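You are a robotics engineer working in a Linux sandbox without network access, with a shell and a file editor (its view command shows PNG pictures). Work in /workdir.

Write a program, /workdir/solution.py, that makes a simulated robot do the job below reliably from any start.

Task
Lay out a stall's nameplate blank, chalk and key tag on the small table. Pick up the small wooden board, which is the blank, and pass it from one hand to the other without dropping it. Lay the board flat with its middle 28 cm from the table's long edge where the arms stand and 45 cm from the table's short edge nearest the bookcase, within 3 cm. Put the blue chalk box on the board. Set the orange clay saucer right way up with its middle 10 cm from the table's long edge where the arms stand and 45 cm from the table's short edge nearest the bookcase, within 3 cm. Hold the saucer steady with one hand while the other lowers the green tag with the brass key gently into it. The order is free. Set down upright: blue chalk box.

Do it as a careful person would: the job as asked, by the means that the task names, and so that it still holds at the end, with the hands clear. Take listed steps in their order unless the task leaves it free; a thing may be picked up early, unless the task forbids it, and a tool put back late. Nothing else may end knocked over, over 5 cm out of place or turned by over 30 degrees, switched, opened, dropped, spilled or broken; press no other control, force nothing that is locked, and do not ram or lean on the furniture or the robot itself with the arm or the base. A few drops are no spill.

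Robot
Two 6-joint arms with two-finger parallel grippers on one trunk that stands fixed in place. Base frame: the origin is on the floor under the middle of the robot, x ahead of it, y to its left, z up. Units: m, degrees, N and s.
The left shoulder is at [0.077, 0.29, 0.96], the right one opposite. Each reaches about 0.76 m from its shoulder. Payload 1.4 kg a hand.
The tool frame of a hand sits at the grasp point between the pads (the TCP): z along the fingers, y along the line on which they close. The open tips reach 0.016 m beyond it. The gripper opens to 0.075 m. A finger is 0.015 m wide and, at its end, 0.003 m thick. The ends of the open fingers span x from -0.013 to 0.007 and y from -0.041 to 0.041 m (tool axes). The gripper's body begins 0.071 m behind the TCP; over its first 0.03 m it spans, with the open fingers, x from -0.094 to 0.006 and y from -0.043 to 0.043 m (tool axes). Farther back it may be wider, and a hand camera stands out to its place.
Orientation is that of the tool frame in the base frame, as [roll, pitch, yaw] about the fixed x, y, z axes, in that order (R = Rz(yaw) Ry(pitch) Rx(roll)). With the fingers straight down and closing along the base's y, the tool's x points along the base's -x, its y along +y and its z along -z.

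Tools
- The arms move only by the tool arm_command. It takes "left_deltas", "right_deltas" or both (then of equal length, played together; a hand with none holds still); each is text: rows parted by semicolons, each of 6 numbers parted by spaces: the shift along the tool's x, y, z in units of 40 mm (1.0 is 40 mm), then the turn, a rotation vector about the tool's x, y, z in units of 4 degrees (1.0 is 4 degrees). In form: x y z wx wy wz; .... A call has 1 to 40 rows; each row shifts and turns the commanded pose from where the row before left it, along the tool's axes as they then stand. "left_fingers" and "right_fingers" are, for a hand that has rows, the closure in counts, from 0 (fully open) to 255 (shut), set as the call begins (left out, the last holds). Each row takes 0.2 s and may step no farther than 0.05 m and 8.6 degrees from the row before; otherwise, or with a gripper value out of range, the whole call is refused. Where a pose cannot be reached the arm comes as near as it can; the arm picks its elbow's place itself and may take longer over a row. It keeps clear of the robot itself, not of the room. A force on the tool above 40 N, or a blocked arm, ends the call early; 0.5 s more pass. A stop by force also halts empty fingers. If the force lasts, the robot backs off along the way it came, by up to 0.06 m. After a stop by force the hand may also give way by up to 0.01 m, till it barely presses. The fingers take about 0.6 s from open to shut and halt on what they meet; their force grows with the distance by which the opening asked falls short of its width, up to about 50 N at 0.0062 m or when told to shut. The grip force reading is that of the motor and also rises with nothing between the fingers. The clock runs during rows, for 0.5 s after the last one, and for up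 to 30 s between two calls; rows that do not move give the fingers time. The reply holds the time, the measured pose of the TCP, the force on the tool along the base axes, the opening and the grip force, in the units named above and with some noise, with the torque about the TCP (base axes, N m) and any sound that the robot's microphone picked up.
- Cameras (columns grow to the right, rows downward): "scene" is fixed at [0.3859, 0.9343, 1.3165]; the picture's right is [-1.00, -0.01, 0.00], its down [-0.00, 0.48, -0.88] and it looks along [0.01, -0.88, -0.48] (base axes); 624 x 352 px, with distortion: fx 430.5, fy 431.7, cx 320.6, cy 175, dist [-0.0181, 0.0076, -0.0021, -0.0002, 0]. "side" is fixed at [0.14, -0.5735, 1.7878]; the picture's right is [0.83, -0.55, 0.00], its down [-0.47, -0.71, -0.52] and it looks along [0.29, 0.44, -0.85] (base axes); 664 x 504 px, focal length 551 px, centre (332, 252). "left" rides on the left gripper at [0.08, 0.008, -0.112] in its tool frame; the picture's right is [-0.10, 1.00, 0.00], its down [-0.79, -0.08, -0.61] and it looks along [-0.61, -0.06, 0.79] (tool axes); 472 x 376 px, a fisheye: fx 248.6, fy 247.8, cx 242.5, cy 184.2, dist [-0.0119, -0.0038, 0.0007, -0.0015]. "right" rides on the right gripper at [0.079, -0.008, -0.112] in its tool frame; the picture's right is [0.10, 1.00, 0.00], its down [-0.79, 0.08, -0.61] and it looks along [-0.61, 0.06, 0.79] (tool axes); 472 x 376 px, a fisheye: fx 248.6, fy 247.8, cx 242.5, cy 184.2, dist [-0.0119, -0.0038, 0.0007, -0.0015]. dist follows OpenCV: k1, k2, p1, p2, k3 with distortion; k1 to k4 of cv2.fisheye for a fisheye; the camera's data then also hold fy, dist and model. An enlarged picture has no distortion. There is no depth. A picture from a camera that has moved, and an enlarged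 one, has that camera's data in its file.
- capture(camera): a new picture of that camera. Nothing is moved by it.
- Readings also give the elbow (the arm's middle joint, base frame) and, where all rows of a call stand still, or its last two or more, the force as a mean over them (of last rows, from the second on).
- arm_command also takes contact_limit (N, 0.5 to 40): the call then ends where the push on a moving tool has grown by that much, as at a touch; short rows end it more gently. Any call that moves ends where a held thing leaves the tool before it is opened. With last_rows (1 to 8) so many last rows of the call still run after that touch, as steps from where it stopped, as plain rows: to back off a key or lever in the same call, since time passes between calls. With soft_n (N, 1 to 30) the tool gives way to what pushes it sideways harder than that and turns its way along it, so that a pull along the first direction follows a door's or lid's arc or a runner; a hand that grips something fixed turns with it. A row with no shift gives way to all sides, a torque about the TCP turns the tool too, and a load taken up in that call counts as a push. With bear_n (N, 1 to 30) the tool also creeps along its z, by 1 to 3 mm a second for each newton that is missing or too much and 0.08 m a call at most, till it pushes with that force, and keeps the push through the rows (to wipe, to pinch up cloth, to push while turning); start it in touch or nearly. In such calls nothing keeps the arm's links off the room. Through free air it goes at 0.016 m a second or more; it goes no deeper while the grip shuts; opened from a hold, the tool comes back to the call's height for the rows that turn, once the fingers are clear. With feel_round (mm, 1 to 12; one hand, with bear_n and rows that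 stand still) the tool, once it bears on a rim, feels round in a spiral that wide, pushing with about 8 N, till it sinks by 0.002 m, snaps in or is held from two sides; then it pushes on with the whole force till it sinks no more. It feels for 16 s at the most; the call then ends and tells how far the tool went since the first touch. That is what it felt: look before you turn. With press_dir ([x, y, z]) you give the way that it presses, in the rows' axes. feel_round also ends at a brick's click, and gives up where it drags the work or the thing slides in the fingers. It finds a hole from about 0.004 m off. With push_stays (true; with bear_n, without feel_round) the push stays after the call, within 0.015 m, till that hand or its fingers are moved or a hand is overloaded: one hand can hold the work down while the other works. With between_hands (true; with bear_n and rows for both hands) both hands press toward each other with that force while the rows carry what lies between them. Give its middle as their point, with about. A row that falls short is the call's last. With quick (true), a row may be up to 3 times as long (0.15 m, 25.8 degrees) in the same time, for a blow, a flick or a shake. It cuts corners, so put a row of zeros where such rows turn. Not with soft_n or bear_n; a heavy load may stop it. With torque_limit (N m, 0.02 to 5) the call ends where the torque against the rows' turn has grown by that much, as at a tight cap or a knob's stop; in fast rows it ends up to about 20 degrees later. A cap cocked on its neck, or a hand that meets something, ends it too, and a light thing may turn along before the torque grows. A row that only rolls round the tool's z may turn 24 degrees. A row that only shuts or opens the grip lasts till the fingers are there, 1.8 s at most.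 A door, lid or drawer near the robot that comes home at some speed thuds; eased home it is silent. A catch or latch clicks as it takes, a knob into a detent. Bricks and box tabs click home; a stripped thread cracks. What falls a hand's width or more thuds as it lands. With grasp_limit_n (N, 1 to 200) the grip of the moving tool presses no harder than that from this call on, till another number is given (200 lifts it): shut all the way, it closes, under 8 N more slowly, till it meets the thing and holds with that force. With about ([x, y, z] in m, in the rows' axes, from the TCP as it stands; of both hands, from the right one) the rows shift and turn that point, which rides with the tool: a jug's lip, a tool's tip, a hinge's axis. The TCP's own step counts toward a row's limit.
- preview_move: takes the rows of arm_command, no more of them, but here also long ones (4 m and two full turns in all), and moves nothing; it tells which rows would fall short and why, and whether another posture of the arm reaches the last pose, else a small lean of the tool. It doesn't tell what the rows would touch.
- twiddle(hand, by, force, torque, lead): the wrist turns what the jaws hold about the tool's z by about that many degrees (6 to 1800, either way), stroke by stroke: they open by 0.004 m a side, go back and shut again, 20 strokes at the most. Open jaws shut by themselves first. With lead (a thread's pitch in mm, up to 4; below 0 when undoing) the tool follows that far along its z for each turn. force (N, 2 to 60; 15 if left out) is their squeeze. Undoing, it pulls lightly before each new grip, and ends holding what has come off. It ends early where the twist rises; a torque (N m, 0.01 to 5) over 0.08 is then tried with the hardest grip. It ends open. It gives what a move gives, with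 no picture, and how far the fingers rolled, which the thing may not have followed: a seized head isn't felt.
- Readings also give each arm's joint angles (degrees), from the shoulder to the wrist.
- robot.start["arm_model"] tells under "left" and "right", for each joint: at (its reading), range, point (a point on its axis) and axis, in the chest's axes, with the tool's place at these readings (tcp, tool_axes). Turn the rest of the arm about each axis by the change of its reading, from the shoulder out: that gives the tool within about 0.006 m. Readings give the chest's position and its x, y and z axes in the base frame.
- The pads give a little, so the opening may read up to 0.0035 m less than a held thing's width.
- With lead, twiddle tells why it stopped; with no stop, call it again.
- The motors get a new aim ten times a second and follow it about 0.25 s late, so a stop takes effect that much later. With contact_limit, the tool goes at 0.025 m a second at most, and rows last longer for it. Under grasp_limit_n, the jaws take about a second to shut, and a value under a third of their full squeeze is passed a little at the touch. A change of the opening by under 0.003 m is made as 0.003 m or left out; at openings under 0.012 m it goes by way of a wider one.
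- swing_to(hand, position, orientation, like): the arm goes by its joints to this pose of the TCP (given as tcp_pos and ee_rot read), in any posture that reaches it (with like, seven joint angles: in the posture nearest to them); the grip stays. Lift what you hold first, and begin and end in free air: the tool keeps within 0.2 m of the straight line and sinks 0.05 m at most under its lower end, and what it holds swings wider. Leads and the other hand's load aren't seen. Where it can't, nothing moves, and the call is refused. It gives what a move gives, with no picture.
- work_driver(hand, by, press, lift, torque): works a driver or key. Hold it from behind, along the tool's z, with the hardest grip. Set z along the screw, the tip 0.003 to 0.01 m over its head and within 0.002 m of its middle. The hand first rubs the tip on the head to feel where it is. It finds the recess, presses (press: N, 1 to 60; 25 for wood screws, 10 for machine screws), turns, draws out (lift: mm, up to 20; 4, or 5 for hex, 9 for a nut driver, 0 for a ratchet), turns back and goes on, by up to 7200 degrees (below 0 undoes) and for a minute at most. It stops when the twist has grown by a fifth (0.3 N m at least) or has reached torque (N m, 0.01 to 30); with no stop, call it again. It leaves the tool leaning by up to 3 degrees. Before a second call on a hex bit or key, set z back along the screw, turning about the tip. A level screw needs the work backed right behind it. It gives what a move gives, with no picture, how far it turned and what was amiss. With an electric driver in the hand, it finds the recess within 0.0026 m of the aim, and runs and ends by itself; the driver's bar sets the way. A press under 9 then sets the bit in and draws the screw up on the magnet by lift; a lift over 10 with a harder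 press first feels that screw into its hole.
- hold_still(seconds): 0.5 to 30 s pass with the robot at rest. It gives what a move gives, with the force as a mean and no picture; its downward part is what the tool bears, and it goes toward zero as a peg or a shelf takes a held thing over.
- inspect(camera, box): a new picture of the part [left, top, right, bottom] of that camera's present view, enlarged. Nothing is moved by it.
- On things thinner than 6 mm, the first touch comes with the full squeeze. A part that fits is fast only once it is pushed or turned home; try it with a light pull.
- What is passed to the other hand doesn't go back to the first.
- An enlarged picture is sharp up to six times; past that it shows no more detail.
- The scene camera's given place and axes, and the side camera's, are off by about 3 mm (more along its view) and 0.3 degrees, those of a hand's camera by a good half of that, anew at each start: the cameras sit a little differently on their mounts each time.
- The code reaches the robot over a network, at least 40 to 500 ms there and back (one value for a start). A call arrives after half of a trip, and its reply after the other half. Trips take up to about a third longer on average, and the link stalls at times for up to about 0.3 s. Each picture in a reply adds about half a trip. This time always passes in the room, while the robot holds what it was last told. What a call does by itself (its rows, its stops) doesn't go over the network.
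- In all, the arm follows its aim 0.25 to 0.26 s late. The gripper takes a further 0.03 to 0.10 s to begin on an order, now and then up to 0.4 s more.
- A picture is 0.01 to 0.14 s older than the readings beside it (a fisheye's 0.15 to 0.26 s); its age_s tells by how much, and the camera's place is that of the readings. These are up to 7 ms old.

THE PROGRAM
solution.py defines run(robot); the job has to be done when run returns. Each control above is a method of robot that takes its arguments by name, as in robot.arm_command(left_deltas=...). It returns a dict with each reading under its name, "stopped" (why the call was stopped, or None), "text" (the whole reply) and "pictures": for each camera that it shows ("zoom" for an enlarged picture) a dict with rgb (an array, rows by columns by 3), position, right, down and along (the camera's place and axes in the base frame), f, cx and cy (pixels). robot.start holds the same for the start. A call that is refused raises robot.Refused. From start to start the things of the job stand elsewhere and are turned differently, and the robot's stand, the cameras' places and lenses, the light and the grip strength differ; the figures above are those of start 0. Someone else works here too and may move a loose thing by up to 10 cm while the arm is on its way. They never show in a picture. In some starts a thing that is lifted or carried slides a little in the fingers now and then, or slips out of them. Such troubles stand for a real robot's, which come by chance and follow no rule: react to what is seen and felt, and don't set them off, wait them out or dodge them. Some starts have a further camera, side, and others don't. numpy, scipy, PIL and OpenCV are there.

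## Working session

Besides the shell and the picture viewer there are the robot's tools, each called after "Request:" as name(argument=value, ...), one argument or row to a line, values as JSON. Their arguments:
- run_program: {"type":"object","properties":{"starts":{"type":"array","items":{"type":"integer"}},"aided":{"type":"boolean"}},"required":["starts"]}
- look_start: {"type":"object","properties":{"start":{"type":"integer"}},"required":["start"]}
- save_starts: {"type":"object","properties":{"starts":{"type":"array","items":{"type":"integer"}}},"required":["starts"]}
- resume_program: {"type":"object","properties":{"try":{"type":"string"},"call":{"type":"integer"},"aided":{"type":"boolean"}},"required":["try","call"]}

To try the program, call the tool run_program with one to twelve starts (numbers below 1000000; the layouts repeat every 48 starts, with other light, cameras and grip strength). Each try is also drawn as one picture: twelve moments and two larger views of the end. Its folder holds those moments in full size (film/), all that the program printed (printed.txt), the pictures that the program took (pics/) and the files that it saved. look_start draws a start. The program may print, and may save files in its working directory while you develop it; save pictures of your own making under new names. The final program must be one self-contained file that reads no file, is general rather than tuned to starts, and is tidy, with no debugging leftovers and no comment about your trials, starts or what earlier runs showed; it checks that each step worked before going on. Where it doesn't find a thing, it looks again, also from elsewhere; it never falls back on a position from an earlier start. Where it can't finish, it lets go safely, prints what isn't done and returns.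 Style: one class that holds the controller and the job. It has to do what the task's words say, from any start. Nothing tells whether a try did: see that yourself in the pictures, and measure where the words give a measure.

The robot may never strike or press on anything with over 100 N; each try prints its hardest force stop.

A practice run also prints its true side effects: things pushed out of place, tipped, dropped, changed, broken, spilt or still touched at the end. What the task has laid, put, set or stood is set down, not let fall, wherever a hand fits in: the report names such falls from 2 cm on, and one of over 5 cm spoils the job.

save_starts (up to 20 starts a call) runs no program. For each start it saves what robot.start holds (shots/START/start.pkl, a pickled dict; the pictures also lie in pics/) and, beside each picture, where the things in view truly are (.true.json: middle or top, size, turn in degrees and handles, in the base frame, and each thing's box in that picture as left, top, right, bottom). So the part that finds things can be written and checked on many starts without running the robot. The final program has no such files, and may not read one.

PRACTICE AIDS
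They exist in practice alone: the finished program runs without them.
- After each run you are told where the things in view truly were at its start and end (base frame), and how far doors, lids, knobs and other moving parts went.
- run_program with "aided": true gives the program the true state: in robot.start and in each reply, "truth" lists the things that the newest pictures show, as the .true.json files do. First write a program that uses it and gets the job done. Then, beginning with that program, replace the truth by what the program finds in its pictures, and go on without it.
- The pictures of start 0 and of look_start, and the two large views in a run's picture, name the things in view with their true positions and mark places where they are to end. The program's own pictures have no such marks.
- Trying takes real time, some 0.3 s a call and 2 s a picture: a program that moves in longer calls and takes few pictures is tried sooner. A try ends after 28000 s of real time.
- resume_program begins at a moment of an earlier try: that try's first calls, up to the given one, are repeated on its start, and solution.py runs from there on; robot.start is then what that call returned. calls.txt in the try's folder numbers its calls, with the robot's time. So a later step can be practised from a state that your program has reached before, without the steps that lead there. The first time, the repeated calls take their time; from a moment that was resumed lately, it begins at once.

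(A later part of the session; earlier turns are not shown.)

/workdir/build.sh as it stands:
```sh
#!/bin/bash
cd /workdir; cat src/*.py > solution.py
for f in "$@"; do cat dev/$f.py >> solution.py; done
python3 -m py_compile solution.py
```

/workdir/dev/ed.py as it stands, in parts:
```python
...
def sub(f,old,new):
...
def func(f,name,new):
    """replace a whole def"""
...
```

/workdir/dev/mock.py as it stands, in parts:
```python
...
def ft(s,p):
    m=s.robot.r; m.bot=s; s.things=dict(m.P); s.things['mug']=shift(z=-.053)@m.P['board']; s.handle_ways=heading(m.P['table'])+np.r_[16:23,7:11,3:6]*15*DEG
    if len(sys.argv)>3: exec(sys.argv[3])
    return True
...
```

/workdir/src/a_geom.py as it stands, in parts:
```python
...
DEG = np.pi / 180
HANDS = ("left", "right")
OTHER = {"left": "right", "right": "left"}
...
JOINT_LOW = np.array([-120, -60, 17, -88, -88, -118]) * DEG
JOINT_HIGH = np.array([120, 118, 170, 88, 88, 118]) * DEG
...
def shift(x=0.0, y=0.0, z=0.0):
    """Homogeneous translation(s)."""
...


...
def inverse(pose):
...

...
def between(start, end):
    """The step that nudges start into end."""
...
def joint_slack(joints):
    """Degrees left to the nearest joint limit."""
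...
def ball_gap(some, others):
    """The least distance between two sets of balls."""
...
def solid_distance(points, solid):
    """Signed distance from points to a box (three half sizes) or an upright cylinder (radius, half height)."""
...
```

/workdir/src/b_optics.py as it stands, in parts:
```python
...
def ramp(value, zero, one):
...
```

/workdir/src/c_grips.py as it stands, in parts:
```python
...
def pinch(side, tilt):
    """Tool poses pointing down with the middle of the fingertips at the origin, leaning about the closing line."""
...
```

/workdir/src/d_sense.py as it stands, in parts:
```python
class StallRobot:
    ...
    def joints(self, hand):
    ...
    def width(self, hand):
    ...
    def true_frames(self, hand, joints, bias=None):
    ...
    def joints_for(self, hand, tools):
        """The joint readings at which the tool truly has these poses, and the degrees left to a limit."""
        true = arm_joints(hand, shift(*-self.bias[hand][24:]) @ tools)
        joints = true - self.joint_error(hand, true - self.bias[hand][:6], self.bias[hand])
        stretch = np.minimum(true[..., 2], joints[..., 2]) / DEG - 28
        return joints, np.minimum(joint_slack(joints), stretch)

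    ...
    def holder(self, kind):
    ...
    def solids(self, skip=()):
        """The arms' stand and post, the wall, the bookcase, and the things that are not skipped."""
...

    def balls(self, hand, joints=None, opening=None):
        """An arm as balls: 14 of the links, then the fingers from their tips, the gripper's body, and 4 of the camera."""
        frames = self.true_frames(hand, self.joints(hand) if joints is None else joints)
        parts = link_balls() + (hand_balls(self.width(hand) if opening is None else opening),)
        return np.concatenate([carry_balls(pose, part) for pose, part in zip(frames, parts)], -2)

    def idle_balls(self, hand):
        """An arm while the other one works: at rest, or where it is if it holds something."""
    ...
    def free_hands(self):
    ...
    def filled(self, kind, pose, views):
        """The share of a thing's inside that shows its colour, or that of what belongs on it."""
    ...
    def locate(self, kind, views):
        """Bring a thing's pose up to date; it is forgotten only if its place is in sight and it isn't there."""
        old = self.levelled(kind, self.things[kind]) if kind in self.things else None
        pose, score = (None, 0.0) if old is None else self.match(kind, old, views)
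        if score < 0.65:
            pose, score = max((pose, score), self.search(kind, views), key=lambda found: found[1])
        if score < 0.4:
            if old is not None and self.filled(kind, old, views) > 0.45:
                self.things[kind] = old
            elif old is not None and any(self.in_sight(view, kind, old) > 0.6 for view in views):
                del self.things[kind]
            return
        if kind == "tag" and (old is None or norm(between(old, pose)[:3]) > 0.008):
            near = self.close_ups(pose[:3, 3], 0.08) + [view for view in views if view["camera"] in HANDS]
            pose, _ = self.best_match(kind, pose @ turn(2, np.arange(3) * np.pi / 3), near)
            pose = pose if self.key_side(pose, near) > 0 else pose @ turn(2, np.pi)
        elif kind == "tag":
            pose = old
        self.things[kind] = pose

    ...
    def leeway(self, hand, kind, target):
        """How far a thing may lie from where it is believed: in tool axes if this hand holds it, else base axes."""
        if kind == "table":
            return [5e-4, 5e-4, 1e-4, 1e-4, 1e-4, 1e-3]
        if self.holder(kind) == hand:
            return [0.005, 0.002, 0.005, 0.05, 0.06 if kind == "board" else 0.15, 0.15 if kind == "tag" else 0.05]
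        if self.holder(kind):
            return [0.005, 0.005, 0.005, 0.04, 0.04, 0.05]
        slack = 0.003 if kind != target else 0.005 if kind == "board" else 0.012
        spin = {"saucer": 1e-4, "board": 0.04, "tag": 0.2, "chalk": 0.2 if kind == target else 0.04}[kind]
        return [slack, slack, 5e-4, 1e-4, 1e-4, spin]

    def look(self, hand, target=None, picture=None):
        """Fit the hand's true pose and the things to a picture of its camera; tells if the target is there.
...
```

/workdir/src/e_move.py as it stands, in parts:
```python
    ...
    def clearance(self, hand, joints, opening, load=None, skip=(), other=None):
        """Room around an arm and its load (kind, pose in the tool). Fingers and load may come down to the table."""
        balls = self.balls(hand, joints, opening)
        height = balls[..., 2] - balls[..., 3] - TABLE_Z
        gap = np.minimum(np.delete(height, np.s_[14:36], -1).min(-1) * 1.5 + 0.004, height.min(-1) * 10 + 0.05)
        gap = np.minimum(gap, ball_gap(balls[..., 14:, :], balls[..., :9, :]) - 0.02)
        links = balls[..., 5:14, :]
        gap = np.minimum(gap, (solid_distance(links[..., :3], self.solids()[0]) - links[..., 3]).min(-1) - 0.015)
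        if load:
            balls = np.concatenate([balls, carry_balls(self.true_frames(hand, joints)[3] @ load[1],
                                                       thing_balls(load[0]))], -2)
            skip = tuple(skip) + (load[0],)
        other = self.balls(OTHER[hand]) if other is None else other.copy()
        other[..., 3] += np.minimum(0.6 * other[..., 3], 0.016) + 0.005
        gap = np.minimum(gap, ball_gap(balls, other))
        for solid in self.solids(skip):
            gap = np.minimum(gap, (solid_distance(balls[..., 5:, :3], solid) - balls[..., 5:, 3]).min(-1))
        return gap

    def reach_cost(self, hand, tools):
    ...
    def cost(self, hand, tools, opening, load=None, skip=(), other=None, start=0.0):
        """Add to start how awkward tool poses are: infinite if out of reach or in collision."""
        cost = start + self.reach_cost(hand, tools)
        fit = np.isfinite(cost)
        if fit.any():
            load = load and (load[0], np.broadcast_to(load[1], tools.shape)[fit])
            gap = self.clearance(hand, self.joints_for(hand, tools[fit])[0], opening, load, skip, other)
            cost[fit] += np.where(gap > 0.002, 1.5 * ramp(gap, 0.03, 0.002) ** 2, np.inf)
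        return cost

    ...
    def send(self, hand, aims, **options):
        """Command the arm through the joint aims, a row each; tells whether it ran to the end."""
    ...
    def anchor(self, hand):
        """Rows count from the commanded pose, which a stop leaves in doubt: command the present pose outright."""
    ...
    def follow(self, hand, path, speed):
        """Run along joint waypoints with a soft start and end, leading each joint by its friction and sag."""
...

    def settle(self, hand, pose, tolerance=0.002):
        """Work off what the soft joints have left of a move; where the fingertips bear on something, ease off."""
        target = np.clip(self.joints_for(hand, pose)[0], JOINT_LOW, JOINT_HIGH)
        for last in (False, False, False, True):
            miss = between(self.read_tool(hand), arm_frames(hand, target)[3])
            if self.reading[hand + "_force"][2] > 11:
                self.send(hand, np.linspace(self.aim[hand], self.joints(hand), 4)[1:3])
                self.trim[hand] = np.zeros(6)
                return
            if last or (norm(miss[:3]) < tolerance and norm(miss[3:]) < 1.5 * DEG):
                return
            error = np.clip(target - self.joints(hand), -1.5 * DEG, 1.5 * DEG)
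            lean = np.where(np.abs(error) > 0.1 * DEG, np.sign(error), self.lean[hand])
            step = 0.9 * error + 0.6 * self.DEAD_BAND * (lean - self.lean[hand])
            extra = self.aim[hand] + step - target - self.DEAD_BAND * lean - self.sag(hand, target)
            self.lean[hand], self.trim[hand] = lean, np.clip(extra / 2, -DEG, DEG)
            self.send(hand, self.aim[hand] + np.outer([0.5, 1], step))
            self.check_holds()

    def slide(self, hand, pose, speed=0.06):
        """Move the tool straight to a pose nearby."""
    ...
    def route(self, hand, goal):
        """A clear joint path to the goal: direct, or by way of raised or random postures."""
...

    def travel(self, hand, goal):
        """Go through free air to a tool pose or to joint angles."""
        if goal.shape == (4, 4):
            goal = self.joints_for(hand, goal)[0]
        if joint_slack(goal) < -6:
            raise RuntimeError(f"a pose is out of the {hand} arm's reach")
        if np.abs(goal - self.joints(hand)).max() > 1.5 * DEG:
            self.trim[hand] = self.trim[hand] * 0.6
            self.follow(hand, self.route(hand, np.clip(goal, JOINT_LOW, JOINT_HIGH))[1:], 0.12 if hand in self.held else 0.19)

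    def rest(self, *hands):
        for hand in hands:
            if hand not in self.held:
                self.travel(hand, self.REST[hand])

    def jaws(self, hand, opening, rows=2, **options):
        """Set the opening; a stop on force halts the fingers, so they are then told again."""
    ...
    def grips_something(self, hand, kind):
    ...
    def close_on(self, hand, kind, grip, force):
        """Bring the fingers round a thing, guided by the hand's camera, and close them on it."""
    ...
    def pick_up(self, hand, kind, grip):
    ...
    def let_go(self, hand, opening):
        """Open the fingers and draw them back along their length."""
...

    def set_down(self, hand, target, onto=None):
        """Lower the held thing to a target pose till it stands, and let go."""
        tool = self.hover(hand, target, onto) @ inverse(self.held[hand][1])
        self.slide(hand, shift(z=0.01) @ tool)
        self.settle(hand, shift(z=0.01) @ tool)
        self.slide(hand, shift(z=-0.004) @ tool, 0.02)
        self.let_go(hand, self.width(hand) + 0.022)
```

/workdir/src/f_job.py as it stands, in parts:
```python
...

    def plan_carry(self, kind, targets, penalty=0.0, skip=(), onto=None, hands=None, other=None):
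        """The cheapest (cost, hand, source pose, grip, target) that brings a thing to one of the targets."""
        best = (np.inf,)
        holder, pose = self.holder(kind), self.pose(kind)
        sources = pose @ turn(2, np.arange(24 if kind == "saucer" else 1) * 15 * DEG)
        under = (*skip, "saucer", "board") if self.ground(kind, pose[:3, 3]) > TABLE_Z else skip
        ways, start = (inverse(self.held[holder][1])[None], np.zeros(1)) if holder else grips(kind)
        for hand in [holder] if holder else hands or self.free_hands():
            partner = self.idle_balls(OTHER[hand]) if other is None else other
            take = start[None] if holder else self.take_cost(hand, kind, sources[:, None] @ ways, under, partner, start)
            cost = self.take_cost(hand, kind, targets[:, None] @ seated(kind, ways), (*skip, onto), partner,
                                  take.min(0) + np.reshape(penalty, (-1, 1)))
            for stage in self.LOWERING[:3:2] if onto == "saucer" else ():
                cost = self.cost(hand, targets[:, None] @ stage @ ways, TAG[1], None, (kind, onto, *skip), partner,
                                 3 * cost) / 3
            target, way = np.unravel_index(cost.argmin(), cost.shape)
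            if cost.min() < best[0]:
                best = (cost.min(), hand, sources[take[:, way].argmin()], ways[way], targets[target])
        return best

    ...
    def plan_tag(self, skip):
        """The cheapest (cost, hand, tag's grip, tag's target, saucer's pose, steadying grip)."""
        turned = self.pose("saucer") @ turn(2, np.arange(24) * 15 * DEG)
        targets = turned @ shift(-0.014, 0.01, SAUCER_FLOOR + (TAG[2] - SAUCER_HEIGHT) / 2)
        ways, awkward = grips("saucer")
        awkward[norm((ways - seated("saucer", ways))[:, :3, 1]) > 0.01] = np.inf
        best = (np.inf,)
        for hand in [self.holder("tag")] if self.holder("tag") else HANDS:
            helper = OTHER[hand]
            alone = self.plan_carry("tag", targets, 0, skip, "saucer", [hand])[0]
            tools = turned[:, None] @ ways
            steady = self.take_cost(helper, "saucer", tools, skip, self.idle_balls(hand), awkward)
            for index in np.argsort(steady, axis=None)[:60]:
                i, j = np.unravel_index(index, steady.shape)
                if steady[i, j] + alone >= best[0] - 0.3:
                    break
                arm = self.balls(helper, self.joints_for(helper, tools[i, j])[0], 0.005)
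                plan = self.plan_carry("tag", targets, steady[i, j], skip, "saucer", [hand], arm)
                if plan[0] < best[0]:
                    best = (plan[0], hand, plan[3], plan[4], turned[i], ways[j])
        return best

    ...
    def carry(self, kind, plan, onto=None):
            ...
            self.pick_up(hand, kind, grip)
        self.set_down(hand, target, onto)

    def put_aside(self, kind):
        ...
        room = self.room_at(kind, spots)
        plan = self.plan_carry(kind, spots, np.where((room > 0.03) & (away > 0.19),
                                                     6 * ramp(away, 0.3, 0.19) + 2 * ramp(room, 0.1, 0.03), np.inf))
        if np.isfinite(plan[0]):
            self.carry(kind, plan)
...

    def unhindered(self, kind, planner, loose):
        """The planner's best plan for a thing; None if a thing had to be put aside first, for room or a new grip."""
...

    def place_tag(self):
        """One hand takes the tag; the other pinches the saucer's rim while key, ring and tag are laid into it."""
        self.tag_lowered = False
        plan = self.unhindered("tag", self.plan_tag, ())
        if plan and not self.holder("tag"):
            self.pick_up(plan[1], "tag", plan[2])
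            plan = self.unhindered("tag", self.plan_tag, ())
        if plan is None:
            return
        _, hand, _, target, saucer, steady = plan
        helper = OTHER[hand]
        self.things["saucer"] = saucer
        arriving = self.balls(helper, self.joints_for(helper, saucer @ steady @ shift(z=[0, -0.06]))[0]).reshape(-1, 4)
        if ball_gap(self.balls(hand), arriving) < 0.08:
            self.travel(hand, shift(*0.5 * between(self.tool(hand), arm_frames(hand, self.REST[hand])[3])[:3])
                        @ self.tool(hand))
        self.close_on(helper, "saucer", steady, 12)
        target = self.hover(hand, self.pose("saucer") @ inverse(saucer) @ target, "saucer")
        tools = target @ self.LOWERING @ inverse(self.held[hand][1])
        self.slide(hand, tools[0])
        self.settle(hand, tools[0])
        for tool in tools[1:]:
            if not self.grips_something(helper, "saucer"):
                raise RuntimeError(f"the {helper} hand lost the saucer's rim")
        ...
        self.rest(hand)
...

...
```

View /workdir/dev/m.png

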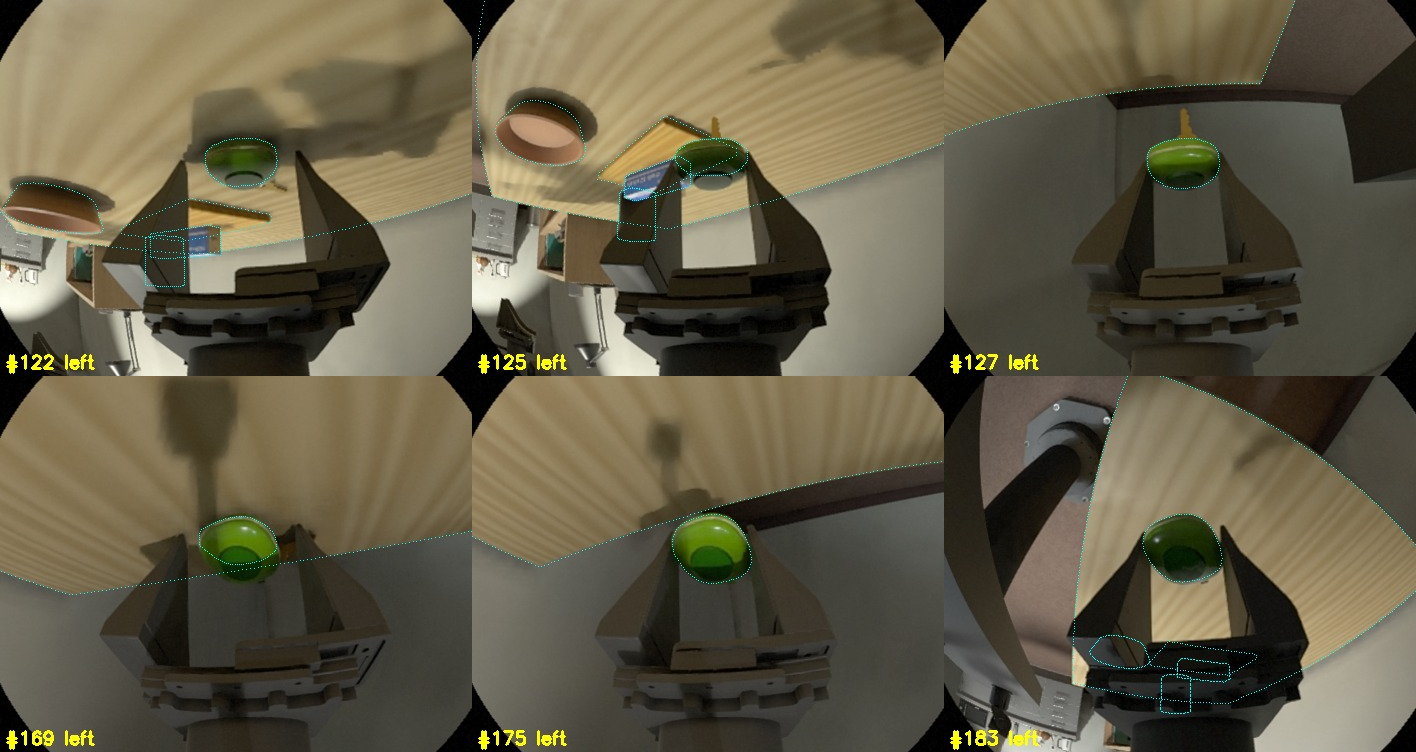

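```bash
cd /workdir/dev; export OMP_NUM_THREADS=1 OPENBLAS_NUM_THREADS=1; python3 - <<'E'
from ed import *
# A, B
sub('e_move','''        links = balls[..., 5:14, :]
        gap = np.minimum(gap, (solid_distance(links[..., :3], self.solids()[0]) - links[..., 3]).min(-1) - 0.015)
''','''        as_read = self.balls(hand, joints, opening, np.zeros(27))[..., 5:, :]
        to_stand = solid_distance(as_read[..., :3], self.solids()[0]) - as_read[..., 3]
        gap = np.minimum(gap, np.minimum(to_stand[..., :9].min(-1) - 0.015, to_stand.min(-1)))
''')
sub('d_sense','''    def balls(self, hand, joints=None, opening=None):''','''    def balls(self, hand, joints=None, opening=None, bias=None):''')
sub('d_sense','''self.true_frames(hand, self.joints(hand) if joints is None else joints)''','''self.true_frames(hand, self.joints(hand) if joints is None else joints, bias)''')
sub('e_move','''1.5 * ramp(gap, 0.03, 0.002) ** 2, np.inf)
        return cost''','''1.5 * ramp(gap, 0.03, 0.002) ** 2 + 3 * ramp(gap, 0.007, 0.002), np.inf)
        return cost''')
# C
func('e_move','travel','''
    def travel(self, hand, goal):
        """Go through free air to a tool pose or to joint angles; an arm that ends far off is anchored anew."""
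        if goal.shape == (4, 4):
            goal = self.joints_for(hand, goal)[0]
        if joint_slack(goal) < -6:
            raise RuntimeError(f"a pose is out of the {hand} arm's reach")
        goal = np.clip(goal, JOINT_LOW, JOINT_HIGH)
        for _ in range(2):
            if np.abs(goal - self.joints(hand)).max() > 1.5 * DEG:
                self.trim[hand] = self.trim[hand] * 0.6
                self.follow(hand, self.route(hand, goal)[1:], 0.12 if hand in self.held else 0.19)
            if np.abs(goal - self.joints(hand)).max() < 3 * DEG:
                return
            self.anchor(hand)
''')
# D
sub('e_move','''    def settle(self, hand, pose, tolerance=0.002):
        """Work off what the soft joints have left of a move; where the fingertips bear on something, ease off."""
''','''    def ease_off(self, hand):
        """Relax an arm whose hand bears down on something; tells if it did."""
        if self.reading[hand + "_force"][2] < 10:
            return False
        self.send(hand, np.linspace(self.aim[hand], self.joints(hand), 4)[1:3])
        self.trim[hand] = np.zeros(6)
        return True

    def settle(self, hand, pose, tolerance=0.002):
        """Work off what the soft joints have left of a move."""
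''')
sub('e_move','''            if self.reading[hand + "_force"][2] > 11:
                self.send(hand, np.linspace(self.aim[hand], self.joints(hand), 4)[1:3])
                self.trim[hand] = np.zeros(6)
                return
            if last or (''','''            if self.ease_off(hand) or last or (''')
# E
func('e_move','hover','')
func('e_move','set_down','''
    def set_down(self, hand, target, onto=None):
        """Carry the held thing over a target pose, look at what is to carry it, lower it till it stands and let go."""
        kind = self.held[hand][0]
        self.travel(hand, shift(z=self.HOVER[kind]) @ target @ inverse(self.held[hand][1]))
        self.look(hand, kind)
        if onto:
            before = self.pose(onto)
            if not self.look(hand, onto, self.latest) and self.filled(onto, before, [self.latest]) < 0.5:
                raise RuntimeError(f"the {onto} is not where it was")
            target = shift(*between(before, self.pose(onto))[:2]) @ target
        tools = target @ (self.LOWERING if kind == "tag" else shift(z=[0.01, -0.004])) @ inverse(self.held[hand][1])
        self.slide(hand, tools[0])
        self.settle(hand, tools[0])
        for tool in tools[1:]:
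            self.slide(hand, tool, 0.022)
        self.ease_off(hand)
        self.let_go(hand, self.width(hand) + (0.011 if kind == "tag" else 0.022))
''')
func('f_job','place_tag','''
    def place_tag(self):
        """One hand takes the tag; the other pinches the saucer's rim while key, ring and tag are laid into it."""
        self.tag_lowered = False
        plan = self.unhindered("tag", self.plan_tag, ())
        if plan is None:
            return
        if not self.holder("tag"):
            self.pick_up(plan[1], "tag", plan[2])
            fresh = self.plan_tag(())
            plan = fresh if np.isfinite(fresh[0]) else plan
        _, hand, _, target, saucer, steady = plan
        helper = OTHER[hand]
        self.things["saucer"] = saucer
        arriving = self.balls(helper, self.joints_for(helper, saucer @ steady @ shift(z=[0, -0.06]))[0]).reshape(-1, 4)
        if ball_gap(self.balls(hand), arriving) < 0.08:
            self.travel(hand, self.REST[hand])
        self.close_on(helper, "saucer", steady, 12)
        self.set_down(hand, self.pose("saucer") @ inverse(saucer) @ target, "saucer")
        self.tag_lowered = self.grips_something(helper, "saucer")
        self.rest(hand)
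        self.let_go(helper, self.JAWS["saucer"])
''')
# F
sub('f_job','onto=None, hands=None, other=None):','onto=None, hands=None, other=None, limit=np.inf):')
sub('f_job','''        for hand in [holder] if holder else hands or self.free_hands():
''','''        start = np.where(start + np.min(penalty) < limit, start, np.inf)
        for hand in [holder] if holder else hands or self.free_hands():
''')
sub('f_job','''if onto == "saucer" else ():''','''if kind == "tag" else ():''')
sub('f_job','''skip, self.idle_balls(hand), awkward)
            for index''','''(*skip, "tag"), self.balls(hand, self.REST[hand]), awkward)
            for index''')
sub('f_job','''"saucer", [hand], arm)''','''"saucer", [hand], arm, best[0])''')
sub('f_job','''"saucer", [hand])[0]''','''"saucer", [hand], None, best[0])[0]''')
# G
sub('d_sense','''        if score < 0.65:
            pose, score = max(''','''        if score < 0.65 and kind == "tag" and self.tag_lowered and old is not None and self.filled(kind, old, views) > 0.2:
            return
        if score < 0.65:
            pose, score = max(''')
# H
sub('d_sense','stretch = np.minimum(true[..., 2], joints[..., 2]) / DEG - 28','stretch = 0.6 * (np.minimum(true[..., 2], joints[..., 2]) / DEG - 28)')
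# I
sub('f_job','''        plan = self.plan_carry(kind, spots, np.where((room > 0.03) & (away > 0.19),
                                                     6 * ramp(away, 0.3, 0.19) + 2 * ramp(room, 0.1, 0.03), np.inf))
''','''        above = shift(z=0.1) @ spots @ pinch(np.array([[0], [np.pi]]), 0)
        penalty = np.min([self.reach_cost(hand, above) for hand in HANDS], (0, 1), initial=4)
        penalty = penalty + 6 * ramp(away, 0.3, 0.19) + 2 * ramp(room, 0.1, 0.03)
        penalty = np.where((room > 0.03) & (away > 0.19), penalty, np.inf)
        for limit in (3, np.inf):
            plan = self.plan_carry(kind, spots, penalty, limit=limit)
            if plan[0] < limit:
                break
''')
# J
sub('d_sense','''        if self.holder(kind) == hand:
            return [0.005, 0.002, 0.005, 0.05, 0.06 if kind == "board" else 0.15, 0.15 if kind == "tag" else 0.05]
''','''        if self.holder(kind) == hand and kind == "tag":
            return [0.004, 0.002, 0.002, 0.02, 0.02, 0.1]
        if self.holder(kind) == hand:
            return [0.005, 0.002, 0.005, 0.05, 0.06 if kind == "board" else 0.15, 0.05]
''')
E
cd ..; ./build.sh debug; cd dev; sed -i "s/np.r_\[16:23,7:11,3:6\]/np.r_[17:23,15,16,23]/" mock.py
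(timeout 550 python3 mock.py "range(0,48,2)" q > /tmp/a.txt & timeout 550 python3 mock.py "range(1,48,2)" q > /tmp/b.txt; wait); cat /tmp/a.txt /tmp/b.txt | sort -n | cut -c1-230
```

```text
0 calls 136 248s cpu 13 3.32l 1.75l 0.60r 0.59l 0.00l 0.97l 0.71l 
1 calls 141 275s cpu 29 2.22l 1.66l 0.79r 0.61r 0.00l 3.11l 1.63l 
2 calls 143 263s cpu 28 3.81l 2.30l 1.23r 0.25l 0.00l 0.66l 0.36l 
3 calls 139 252s cpu 13 3.67l 2.14l 1.01r 0.06r 0.00l 1.25l 0.72l 
4 calls 135 244s cpu 24 3.02l 2.40l 1.22r 0.09r 0.25l 6.98l 1.25l 
5 calls 129 256s cpu 25 2.93r 1.98r 0.85l 0.76r 0.00l 2.21l 0.67l 
6 calls 137 253s cpu 11 3.27l 1.70l 0.28r 0.80l 0.00l 0.68l 0.37l 
7 calls 139 245s cpu 13 3.03l 2.05l 0.93r 0.11r 0.00l 1.11l 0.95l 
8 calls 139 252s cpu 16 3.78l 1.99l 1.23r 0.02l 0.00l 0.85l 0.64l 
9 calls 143 261s cpu 19 4.21r 2.02r 0.89l 0.00l 0.01l 3.36l 2.74l 
10 calls 138 262s cpu 15 2.09l 1.73l 0.96r 0.71r 0.00l 1.55l 1.37l 
11 calls 139 255s cpu 13 2.34l 1.57l 0.61r 0.24r 0.78l 0.75l 0.54l 
12 calls 140 259s cpu 21 1.82l 1.34l 0.35r 0.14r 0.00l 0.77l 0.43l 
13 calls 134 248s cpu 15 3.09l 1.79l 0.40r 0.38l 0.00l 2.50l 1.71l 
14 calls 142 260s cpu 18 2.65l 2.29l 1.09r 0.25l 0.00l 1.11l 0.80l 
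15 calls 142 255s cpu 19 4.08l 2.33l 0.95r 0.21l 0.00l 3.03l 1.12l 
16 calls 137 249s cpu 16 1.44l 1.09l 0.29r 0.38r 0.00l 0.84l 0.49l 
17 calls 136 252s cpu 19 2.15l 1.04l 0.25r 0.30r 0.00l 0.84l 0.49l 
18 calls 134 260s cpu 14 4.29l 3.38l 1.72r 1.21r 0.00l 0.92l 0.70l 
19 calls 136 251s cpu 11 5.03l 2.86l 1.40r 7.41r 7.26l 0.01l 0.84l 0.49l 
20 calls 140 258s cpu 16 3.32l 2.03l 0.93r 0.47r 0.00l 0.80l 0.44l 
21 calls 131 243s cpu 12 4.59l 3.71l 2.32r 0.27r 0.00l 0.84l 0.49l 
22 calls 133 253s cpu 19 4.72l 3.42l 1.81r 2.27r 0.00l 1.60l 1.25l 
23 calls 139 253s cpu 19 1.80l 1.26l 0.27r 0.09r 0.73r 0.81l 0.66l 
24 calls 140 264s cpu 14 2.51l 1.21l 0.27r 0.26l 0.00l 1.08l 0.64l 
25 calls 139 254s cpu 22 1.64l 1.26l 0.27r 0.02r 0.00l 0.94l 0.67l 
26 calls 136 247s cpu 22 4.83l 3.40l 1.17r 0.09l 0.00l 4.28l 1.84l 
27 calls 136 246s cpu 17 4.26l 2.69l 1.62r 0.71r 0.00l 5.43l 1.43l 
28 calls 139 250s cpu 17 1.72l 1.34l 0.56r 0.21r 0.00l 0.84l 0.58l 
29 calls 128 239s cpu 14 2.19l 1.58l 0.81r 0.85r 0.07l 0.84l 0.49l 
30 calls 140 254s cpu 16 3.60l 2.52l 1.23r 0.37l 0.00l 1.16l 0.64l 
31 calls 139 255s cpu 22 2.84l 2.10l 0.81r 0.02r 0.00l 3.34l 1.35l 
32 calls 137 253s cpu 23 5.03l 4.23l 3.10r 0.11l 0.59l 1.30l 0.49l 
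33 calls 137 251s cpu 17 1.36l 1.00l 0.16r 0.38r 0.21l 3.79l 0.68l 
34 calls 133 243s cpu 14 3.44l 2.70l 1.04r 0.71l 0.00l 0.84l 0.49l 
35 calls 137 249s cpu 15 2.74l 2.08l 0.96r 0.80l 0.00l 0.84l 0.49l 
36 calls 131 242s cpu 15 5.01l 3.42l 2.40r 0.34l 0.00l 2.29l 0.43l 
37 calls 139 253s cpu 19 4.10l 2.53l 0.98r 0.19r 0.00l 3.29l 1.11l 
38 calls 133 247s cpu 15 4.52l 2.92l 0.94r 0.21l 0.00l 0.80l 0.45l 
39 calls 141 252s cpu 19 2.13l 1.77l 0.99r 0.30l 0.00l 0.84l 0.49l 
40 calls 137 255s cpu 20 1.57l 1.21l 0.41r 0.25r 2.40l 0.71l 0.56l 
41 calls 137 252s cpu 14 1.37l 0.99l 0.14r 0.38r 0.71l 8.53l 0.40l 
42 calls 138 248s cpu 22 2.82l 2.30l 1.04r 0.80l 0.00l 1.04l 0.75l 
43 calls 134 259s cpu 11 3.26l 1.94l 0.27r 8.34r 8.34r 0.00l 1.86l 1.51l 
44 calls 138 257s cpu 21 3.68r 2.31r 0.85l 0.59r 0.00l 0.84l 0.49l 
45 calls 133 244s cpu 18 3.27l 1.94l 1.06r 0.59r 0.00l 0.91l 0.66l 
46 calls 138 260s cpu 14 3.68l 2.06l 0.96r 0.50l 0.00l 0.74l 0.43l 
47 calls 139 268s cpu 13 3.19l 1.80l 1.09r 3.53l 0.00l 0.66l 0.36l 
```

```bash
cd /workdir/runs; for d in 009* 010* 011* 012* 013*; do n=${d##*start}; echo "$((n%48)) $n: $(grep -h -o -E "the [a-z]+ (is not where|slipped)" $d/printed.txt | awk '{print $2 substr($3,1,1)}' | tr '\n' ' ')"; done | sort -n | tr '\n' '|'
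```

```text
1 1: |1 1: |2 2: |3 3: |3 579: |4 484: |4 580: tagi |5 5: boardi |6 6: |8 584: |8 8: |8 8: |9 9: |10 10: sauceri tagi |11 11: chalki |12 12: |12 12: tagi tagi tagi tagi tagi |13 13: |15 15: |16 16: sauceri |17 17: |18 18: |19 19: |19 595: |20 20: |21 21: |22 22: |22 22: |23 23: |24 24: |25 25: |26 26: tagi tagi tags |26 602: chalki tags tagi tagi tagi |27 603: sauceri |28 28: |29 29: |30 30: tagi |31 31: |32 32: |33 33: chalki |34 34: |35 515: |36 516: chalki |36 612: |37 517: sauceri |38 518: sauceri |39 519: |40 520: sauceri |41 521: |41 617: chalki |42 522: chalki |43 43: |43 43: |43 523: chalki |43 619: |44 524: |45 525: |45 621: tagi |46 622: chalki |47 623: chalki |
```

```bash
cd /workdir; for d in runs/01[0-3]*; do ls $d | grep -q side || echo -n "$d "; done; echo; cat > dev/noside.py <<'E'
_NOSIDE=True
E
./build.sh debug noside
```

```text
(no output)
```

Request:
run_program(
  starts=[986,964,987,1005,968,1001,969,975,979,1003,991,960],
  aided=true,
)

```text
start 986: the program ran to its end; ended at 284 s after 141 calls; force stops 0; side effects: none; picture: runs/014_start986/film.png
truly, at the start (base frame, m): small wooden board middle [0.391, -0.11, 0.84], turned -180.0 degrees; side table top top [0.52, 0.05, 0.74], turned 90.0 degrees; blue chalk box middle [0.304, 0.01, 0.758], turned -99.0 degrees; clay saucer middle [0.436, 0.31, 0.754], turned 4.0 degrees; green key fob middle [0.266, 0.16, 0.748], turned 168.0 degrees; brass key middle [0.321, 0.162, 0.742], turned to 1.1 degrees (shut -125.0, open 45.0); key ring middle [0.304, 0.152, 0.743], turned to 1.9 degrees (shut -100.0, open 100.0); mug middle [0.391, -0.128, 0.787], turned -90.0 degrees
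truly, at the end (base frame, m): small wooden board middle [0.488, 0.053, 0.745], turned 106.0 degrees; side table top top [0.52, 0.05, 0.74], turned 90.0 degrees; blue chalk box middle [0.488, 0.065, 0.769], turned -72.0 degrees; clay saucer middle [0.318, 0.046, 0.754], turned -67.0 degrees; green key fob middle [0.319, 0.063, 0.753], turned 121.0 degrees; mug middle [0.391, -0.128, 0.787], turned -90.0 degrees; key ring middle [0.338, 0.031, 0.748], turned to 2.0 degrees (shut -100.0, open 100.0)
truly, parts that move: brass key turns from -125 (shut) to 45 (open) degrees: 1.1 at the start, -124.4 to 1.1 on the way, -124.4 at the end; key ring turns from -100 (shut) to 100 (open) degrees: 1.9 at the start, -100 to 2 on the way, 2 at the end
real time 646 cpu 35

start 964: the program ran to its end; ended at 250 s after 140 calls; force stops 0; side effects: none; picture: runs/014_start964/film.png
truly, at the start (base frame, m): small wooden board middle [0.613, -0.21, 0.84], turned -180.0 degrees; side table top top [0.52, -0.05, 0.74], turned 90.0 degrees; blue chalk box middle [0.434, -0.301, 0.758], turned -167.0 degrees; clay saucer middle [0.584, 0.16, 0.754], turned 96.0 degrees; green key fob middle [0.405, 0.052, 0.748], turned -179.0 degrees; brass key middle [0.458, 0.068, 0.742], turned to 1.1 degrees (shut -125.0, open 45.0)
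truly, at the end (base frame, m): small wooden board middle [0.486, -0.05, 0.745], turned -167.0 degrees; side table top top [0.52, -0.05, 0.74], turned 90.0 degrees; blue chalk box middle [0.488, -0.05, 0.769], turned -168.0 degrees; clay saucer middle [0.31, -0.053, 0.754], turned 61.0 degrees; green key fob middle [0.318, -0.039, 0.753], turned 101.0 degrees; brass key middle [0.306, -0.083, 0.747], turned to -124.5 degrees (shut -125.0, open 45.0); key ring middle [0.325, -0.077, 0.748], turned to 2.0 degrees (shut -100.0, open 100.0); mug middle [0.613, -0.228, 0.787], turned -90.0 degrees
truly, parts that move: brass key turns from -125 (shut) to 45 (open) degrees: 1.1 at the start, -124.5 to 2.4 on the way, -124.5 at the end; key ring turns from -100 (shut) to 100 (open) degrees: 1.9 at the start, -100 to 2.2 on the way, 2 at the end
real time 628 cpu 48

start 987: the program ran to its end; ended at 328 s after 172 calls; force stops 0; side effects: none; picture: runs/014_start987/film.png
truly, at the start (base frame, m): small wooden board middle [0.54, -0.16, 0.84], turned -180.0 degrees; side table top top [0.57, 0.0, 0.74], turned 90.0 degrees; blue chalk box middle [0.349, -0.235, 0.758], turned -20.0 degrees; clay saucer middle [0.472, 0.249, 0.754], turned -94.0 degrees; green key fob middle [0.501, 0.103, 0.748], turned 175.0 degrees; key ring middle [0.539, 0.1, 0.743], turned to 1.9 degrees (shut -100.0, open 100.0); brass key middle [0.556, 0.112, 0.742], turned to 1.1 degrees (shut -125.0, open 45.0); mug middle [0.54, -0.178, 0.787], turned -90.0 degrees
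truly, at the end (base frame, m): small wooden board middle [0.538, 0.002, 0.745], turned 90.0 degrees; side table top top [0.57, 0.0, 0.74], turned 90.0 degrees; blue chalk box middle [0.538, 0.003, 0.769], turned 45.0 degrees; clay saucer middle [0.365, -0.006, 0.754], turned -145.0 degrees; green key fob middle [0.377, 0.003, 0.753], turned 84.0 degrees; mug middle [0.54, -0.178, 0.787], turned -90.0 degrees; brass key middle [0.353, -0.036, 0.747], turned to -125.0 degrees (shut -125.0, open 45.0); key ring middle [0.374, -0.035, 0.748], turned to 2.0 degrees (shut -100.0, open 100.0)
truly, parts that move: key ring turns from -100 (shut) to 100 (open) degrees: 1.9 at the start, -100 to 3.9 on the way, 2 at the end; brass key turns from -125 (shut) to 45 (open) degrees: 1.1 at the start, -125 to 1.5 on the way, -125 at the end
real time 707 cpu 38

start 1005: the program ran to its end; ended at 238 s after 137 calls; force stops 0; side effects: none; picture: runs/014_start1005/film.png
truly, at the start (base frame, m): small wooden board middle [0.562, -0.16, 0.84], turned -180.0 degrees; side table top top [0.57, 0.0, 0.74], turned 90.0 degrees; blue chalk box middle [0.351, -0.156, 0.758], turned -126.0 degrees; clay saucer middle [0.5, 0.26, 0.754], turned -90.0 degrees; green key fob middle [0.35, 0.142, 0.748], turned 78.0 degrees; key ring middle [0.342, 0.104, 0.743], turned to 1.9 degrees (shut -100.0, open 100.0); brass key middle [0.352, 0.087, 0.742], turned to 1.1 degrees (shut -125.0, open 45.0)
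truly, at the end (base frame, m): small wooden board middle [0.542, -0.003, 0.745], turned 90.0 degrees; side table top top [0.57, 0.0, 0.74], turned 90.0 degrees; blue chalk box middle [0.541, -0.003, 0.769], turned -119.0 degrees; clay saucer middle [0.363, -0.003, 0.754], turned -62.0 degrees; green key fob middle [0.378, 0.003, 0.753], turned 76.0 degrees; mug middle [0.562, -0.178, 0.787], turned -90.0 degrees
truly, parts that move: key ring turns from -100 (shut) to 100 (open) degrees: 1.9 at the start, -100 to 2 on the way, 2 at the end; brass key turns from -125 (shut) to 45 (open) degrees: 1.1 at the start, -125 to 1.8 on the way, -125 at the end
real time 589 cpu 34

start 968: the program ran to its end; ended at 285 s after 140 calls; force stops 0; side effects: none; picture: runs/014_start968/film.png
truly, at the start (base frame, m): small wooden board middle [0.542, -0.11, 0.84], turned -180.0 degrees; side table top top [0.52, 0.05, 0.74], turned 90.0 degrees; blue chalk box middle [0.314, 0.009, 0.758], turned 151.0 degrees; clay saucer middle [0.621, 0.233, 0.754], turned 80.0 degrees; green key fob middle [0.408, 0.244, 0.748], turned 143.0 degrees; brass key middle [0.459, 0.222, 0.742], turned to 1.1 degrees (shut -125.0, open 45.0); mug middle [0.542, -0.128, 0.787], turned -90.0 degrees
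truly, at the end (base frame, m): small wooden board middle [0.492, 0.05, 0.745], turned 106.0 degrees; side table top top [0.52, 0.05, 0.74], turned 90.0 degrees; blue chalk box middle [0.492, 0.052, 0.769], turned -104.0 degrees; clay saucer middle [0.314, 0.049, 0.754], turned -10.0 degrees; green key fob middle [0.324, 0.062, 0.753], turned 107.0 degrees; mug middle [0.542, -0.128, 0.787], turned -90.0 degrees
truly, parts that move: brass key turns from -125 (shut) to 45 (open) degrees: 1.1 at the start, -125 to 1.5 on the way, -125 at the end; key ring turns from -100 (shut) to 100 (open) degrees: 1.9 at the start, -100 to 2 on the way, 2 at the end
real time 637 cpu 34

start 1001: the program ran to its end; ended at 278 s after 158 calls; force stops 0; side effects: none; picture: runs/014_start1001/film.png
truly, at the start (base frame, m): small wooden board middle [0.693, -0.16, 0.84], turned -180.0 degrees; side table top top [0.57, 0.0, 0.74], turned 90.0 degrees; blue chalk box middle [0.572, -0.249, 0.758], turned 38.0 degrees; clay saucer middle [0.74, 0.198, 0.754], turned -94.0 degrees; green key fob middle [0.624, 0.2, 0.748], turned 75.0 degrees; brass key middle [0.623, 0.145, 0.742], turned to 1.1 degrees (shut -125.0, open 45.0)
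truly, at the end (base frame, m): small wooden board middle [0.536, 0.002, 0.745], turned 77.0 degrees; side table top top [0.57, 0.0, 0.74], turned 90.0 degrees; blue chalk box middle [0.538, 0.003, 0.769], turned 77.0 degrees; clay saucer middle [0.362, 0.0, 0.754], turned 140.0 degrees; green key fob middle [0.376, -0.006, 0.754], turned 22.0 degrees
truly, parts that move: brass key turns from -125 (shut) to 45 (open) degrees: 1.1 at the start, -125 to 3.4 on the way, -125 at the end; key ring turns from -100 (shut) to 100 (open) degrees: 1.9 at the start, -100 to 6 on the way, 1.7 at the end
Setback: the chalk is not where it was
real time 646 cpu 34

start 969: the program ran to its end; ended at 325 s after 141 calls; force stops 0; side effects: none; picture: runs/014_start969/film.png
truly, at the start (base frame, m): small wooden board middle [0.629, 0.332, 0.84], turned -135.0 degrees; side table top top [0.438, 0.368, 0.74], turned 135.0 degrees; blue chalk box middle [0.421, 0.137, 0.758], turned -54.0 degrees; clay saucer middle [0.525, 0.519, 0.754], turned 151.0 degrees; green key fob middle [0.232, 0.341, 0.748], turned 54.0 degrees; key ring middle [0.209, 0.31, 0.743], turned to 1.9 degrees (shut -100.0, open 100.0); brass key middle [0.211, 0.29, 0.742], turned to 1.1 degrees (shut -125.0, open 45.0); mug middle [0.641, 0.319, 0.787], turned -45.0 degrees
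truly, at the end (base frame, m): small wooden board middle [0.415, 0.345, 0.745], turned -133.0 degrees; side table top top [0.438, 0.368, 0.74], turned 135.0 degrees; blue chalk box middle [0.409, 0.339, 0.769], turned 49.0 degrees; clay saucer middle [0.288, 0.219, 0.754], turned -44.0 degrees; green key fob middle [0.277, 0.232, 0.753], turned 77.0 degrees; key ring middle [0.269, 0.195, 0.748], turned to 2.0 degrees (shut -100.0, open 100.0); brass key middle [0.288, 0.189, 0.747], turned to 45.0 degrees (shut -125.0, open 45.0); mug middle [0.641, 0.319, 0.787], turned -45.0 degrees
truly, parts that move: key ring turns from -100 (shut) to 100 (open) degrees: 1.9 at the start, -100 to 2 on the way, 2 at the end; brass key turns from -125 (shut) to 45 (open) degrees: 1.1 at the start, -72 to 45 on the way, 45 at the end
real time 716 cpu 46

start 975: the program did not end by itself; ended at 152 s after 86 calls; force stops 0; side effects: none; picture: runs/014_start975/film.png
truly, at the start (base frame, m): small wooden board middle [0.627, 0.33, 0.84], turned -135.0 degrees; side table top top [0.438, 0.368, 0.74], turned 135.0 degrees; blue chalk box middle [0.516, 0.255, 0.758], turned -125.0 degrees; clay saucer middle [0.51, 0.556, 0.754], turned 121.0 degrees; green key fob middle [0.306, 0.402, 0.748], turned 178.0 degrees; key ring middle [0.344, 0.401, 0.743], turned to 1.9 degrees (shut -100.0, open 100.0); brass key middle [0.36, 0.414, 0.742], turned to 1.1 degrees (shut -125.0, open 45.0); mug middle [0.64, 0.318, 0.787], turned -45.0 degrees
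truly, at the end (base frame, m): small wooden board middle [0.413, 0.332, 0.745], turned -135.0 degrees; side table top top [0.438, 0.368, 0.74], turned 135.0 degrees; blue chalk box middle [0.516, 0.255, 0.758], turned -125.0 degrees; clay saucer middle [0.51, 0.556, 0.754], turned 121.0 degrees; green key fob middle [0.187, 0.562, 0.748], turned -43.0 degrees; key ring middle [0.159, 0.588, 0.743], turned to 1.9 degrees (shut -100.0, open 100.0); brass key middle [0.15, 0.606, 0.742], turned to -62.6 degrees (shut -125.0, open 45.0); mug middle [0.64, 0.318, 0.787], turned -45.0 degrees
truly, parts that move: key ring turns from -100 (shut) to 100 (open) degrees: 1.9 at the start, -100 to 1.9 on the way, 1.9 at the end; brass key turns from -125 (shut) to 45 (open) degrees: 1.1 at the start, -112.8 to 2 on the way, -62.6 at the end

start 979: the program ran to its end; ended at 254 s after 142 calls; force stops 0; side effects: none; picture: runs/014_start979/film.png
truly, at the start (base frame, m): small wooden board middle [0.53, -0.11, 0.84], turned -180.0 degrees; side table top top [0.52, 0.05, 0.74], turned 90.0 degrees; blue chalk box middle [0.451, -0.124, 0.758], turned -95.0 degrees; clay saucer middle [0.515, 0.226, 0.754], turned 0.0 degrees; green key fob middle [0.402, 0.289, 0.748], turned 44.0 degrees; brass key middle [0.373, 0.241, 0.742], turned to 1.1 degrees (shut -125.0, open 45.0); key ring middle [0.375, 0.262, 0.743], turned to 1.9 degrees (shut -100.0, open 100.0); mug middle [0.53, -0.128, 0.787], turned -90.0 degrees
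truly, at the end (base frame, m): small wooden board middle [0.492, 0.051, 0.745], turned 91.0 degrees; side table top top [0.52, 0.05, 0.74], turned 90.0 degrees; blue chalk box middle [0.494, 0.055, 0.769], turned -118.0 degrees; clay saucer middle [0.313, 0.048, 0.754], turned -61.0 degrees; green key fob middle [0.327, 0.051, 0.753], turned 59.0 degrees; mug middle [0.53, -0.128, 0.787], turned -90.0 degrees; brass key middle [0.289, 0.026, 0.747], turned to -125.0 degrees (shut -125.0, open 45.0)
truly, parts that move: brass key turns from -125 (shut) to 45 (open) degrees: 1.1 at the start, -125 to 1.2 on the way, -125 at the end; key ring turns from -100 (shut) to 100 (open) degrees: 1.9 at the start, -100 to 2 on the way, 2 at the end
real time 616 cpu 31

start 1003: the program ran to its end; ended at 314 s after 150 calls; force stops 0; side effects: none; picture: runs/014_start1003/film.png
truly, at the start (base frame, m): small wooden board middle [0.391, -0.16, 0.84], turned -180.0 degrees; side table top top [0.52, 0.0, 0.74], turned 90.0 degrees; blue chalk box middle [0.282, -0.208, 0.758], turned 171.0 degrees; clay saucer middle [0.457, 0.188, 0.754], turned -175.0 degrees; green key fob middle [0.305, 0.239, 0.748], turned -71.0 degrees; key ring middle [0.292, 0.275, 0.743], turned to 1.9 degrees (shut -100.0, open 100.0); brass key middle [0.274, 0.285, 0.742], turned to 1.1 degrees (shut -125.0, open 45.0); mug middle [0.391, -0.178, 0.787], turned -90.0 degrees
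truly, at the end (base frame, m): small wooden board middle [0.493, 0.002, 0.745], turned 90.0 degrees; side table top top [0.52, 0.0, 0.74], turned 90.0 degrees; blue chalk box middle [0.494, -0.001, 0.769], turned 76.0 degrees; clay saucer middle [0.318, -0.01, 0.754], turned 103.0 degrees; green key fob middle [0.333, -0.013, 0.753], turned 46.0 degrees; mug middle [0.391, -0.178, 0.787], turned -90.0 degrees; key ring middle [0.307, -0.041, 0.748], turned to 2.0 degrees (shut -100.0, open 100.0); brass key middle [0.29, -0.028, 0.747], turned to -125.0 degrees (shut -125.0, open 45.0)
truly, parts that move: key ring turns from -100 (shut) to 100 (open) degrees: 1.9 at the start, -100 to 2 on the way, 2 at the end; brass key turns from -125 (shut) to 45 (open) degrees: 1.1 at the start, -125 to 1.4 on the way, -125 at the end
Setback: the saucer is not where it was
real time 709 cpu 37

start 991: the program ran to its end; ended at 313 s after 161 calls; force stops 0; side effects: none; picture: runs/014_start991/film.png
truly, at the start (base frame, m): small wooden board middle [0.574, -0.21, 0.84], turned -180.0 degrees; side table top top [0.52, -0.05, 0.74], turned 90.0 degrees; blue chalk box middle [0.372, -0.273, 0.758], turned 14.0 degrees; clay saucer middle [0.701, 0.152, 0.754], turned 104.0 degrees; green key fob middle [0.473, 0.098, 0.748], turned 130.0 degrees; brass key middle [0.518, 0.066, 0.742], turned to 1.1 degrees (shut -125.0, open 45.0)
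truly, at the end (base frame, m): small wooden board middle [0.491, -0.057, 0.745], turned 76.0 degrees; side table top top [0.52, -0.05, 0.74], turned 90.0 degrees; blue chalk box middle [0.49, -0.057, 0.769], turned 76.0 degrees; clay saucer middle [0.315, -0.052, 0.754], turned -13.0 degrees; green key fob middle [0.329, -0.048, 0.753], turned 60.0 degrees; key ring middle [0.31, -0.081, 0.748], turned to 2.0 degrees (shut -100.0, open 100.0); brass key middle [0.291, -0.073, 0.747], turned to -125.0 degrees (shut -125.0, open 45.0); mug middle [0.574, -0.228, 0.787], turned -90.0 degrees
truly, parts that move: brass key turns from -125 (shut) to 45 (open) degrees: 1.1 at the start, -125 to 1.6 on the way, -125 at the end; key ring turns from -100 (shut) to 100 (open) degrees: 1.9 at the start, -100 to 2 on the way, 2 at the end
real time 699 cpu 44

start 960: the program ran to its end; ended at 253 s after 153 calls; force stops 0; side effects: none; picture: runs/014_start960/film.png
truly, at the start (base frame, m): small wooden board middle [0.462, -0.21, 0.84], turned -180.0 degrees; side table top top [0.57, -0.05, 0.74], turned 90.0 degrees; blue chalk box middle [0.307, -0.163, 0.758], turned 104.0 degrees; clay saucer middle [0.511, 0.23, 0.754], turned 79.0 degrees; green key fob middle [0.308, 0.136, 0.748], turned -175.0 degrees; key ring middle [0.346, 0.139, 0.743], turned to 1.9 degrees (shut -100.0, open 100.0); brass key middle [0.36, 0.154, 0.742], turned to 1.1 degrees (shut -125.0, open 45.0); mug middle [0.462, -0.228, 0.787], turned -90.0 degrees
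truly, at the end (base frame, m): small wooden board middle [0.543, -0.052, 0.745], turned 90.0 degrees; side table top top [0.57, -0.05, 0.74], turned 90.0 degrees; blue chalk box middle [0.543, -0.053, 0.769], turned 104.0 degrees; clay saucer middle [0.364, -0.052, 0.754], turned 18.0 degrees; green key fob middle [0.346, -0.054, 0.753], turned -146.0 degrees; mug middle [0.462, -0.228, 0.787], turned -90.0 degrees; brass key middle [0.391, -0.048, 0.747], turned to -125.0 degrees (shut -125.0, open 45.0); key ring middle [0.378, -0.032, 0.748], turned to 2.0 degrees (shut -100.0, open 100.0)
truly, parts that move: key ring turns from -100 (shut) to 100 (open) degrees: 1.9 at the start, -100 to 2 on the way, 2 at the end; brass key turns from -125 (shut) to 45 (open) degrees: 1.1 at the start, -125 to 2 on the way, -125 at the end
Setback: the saucer is not where it was
real time 646 cpu 41
```

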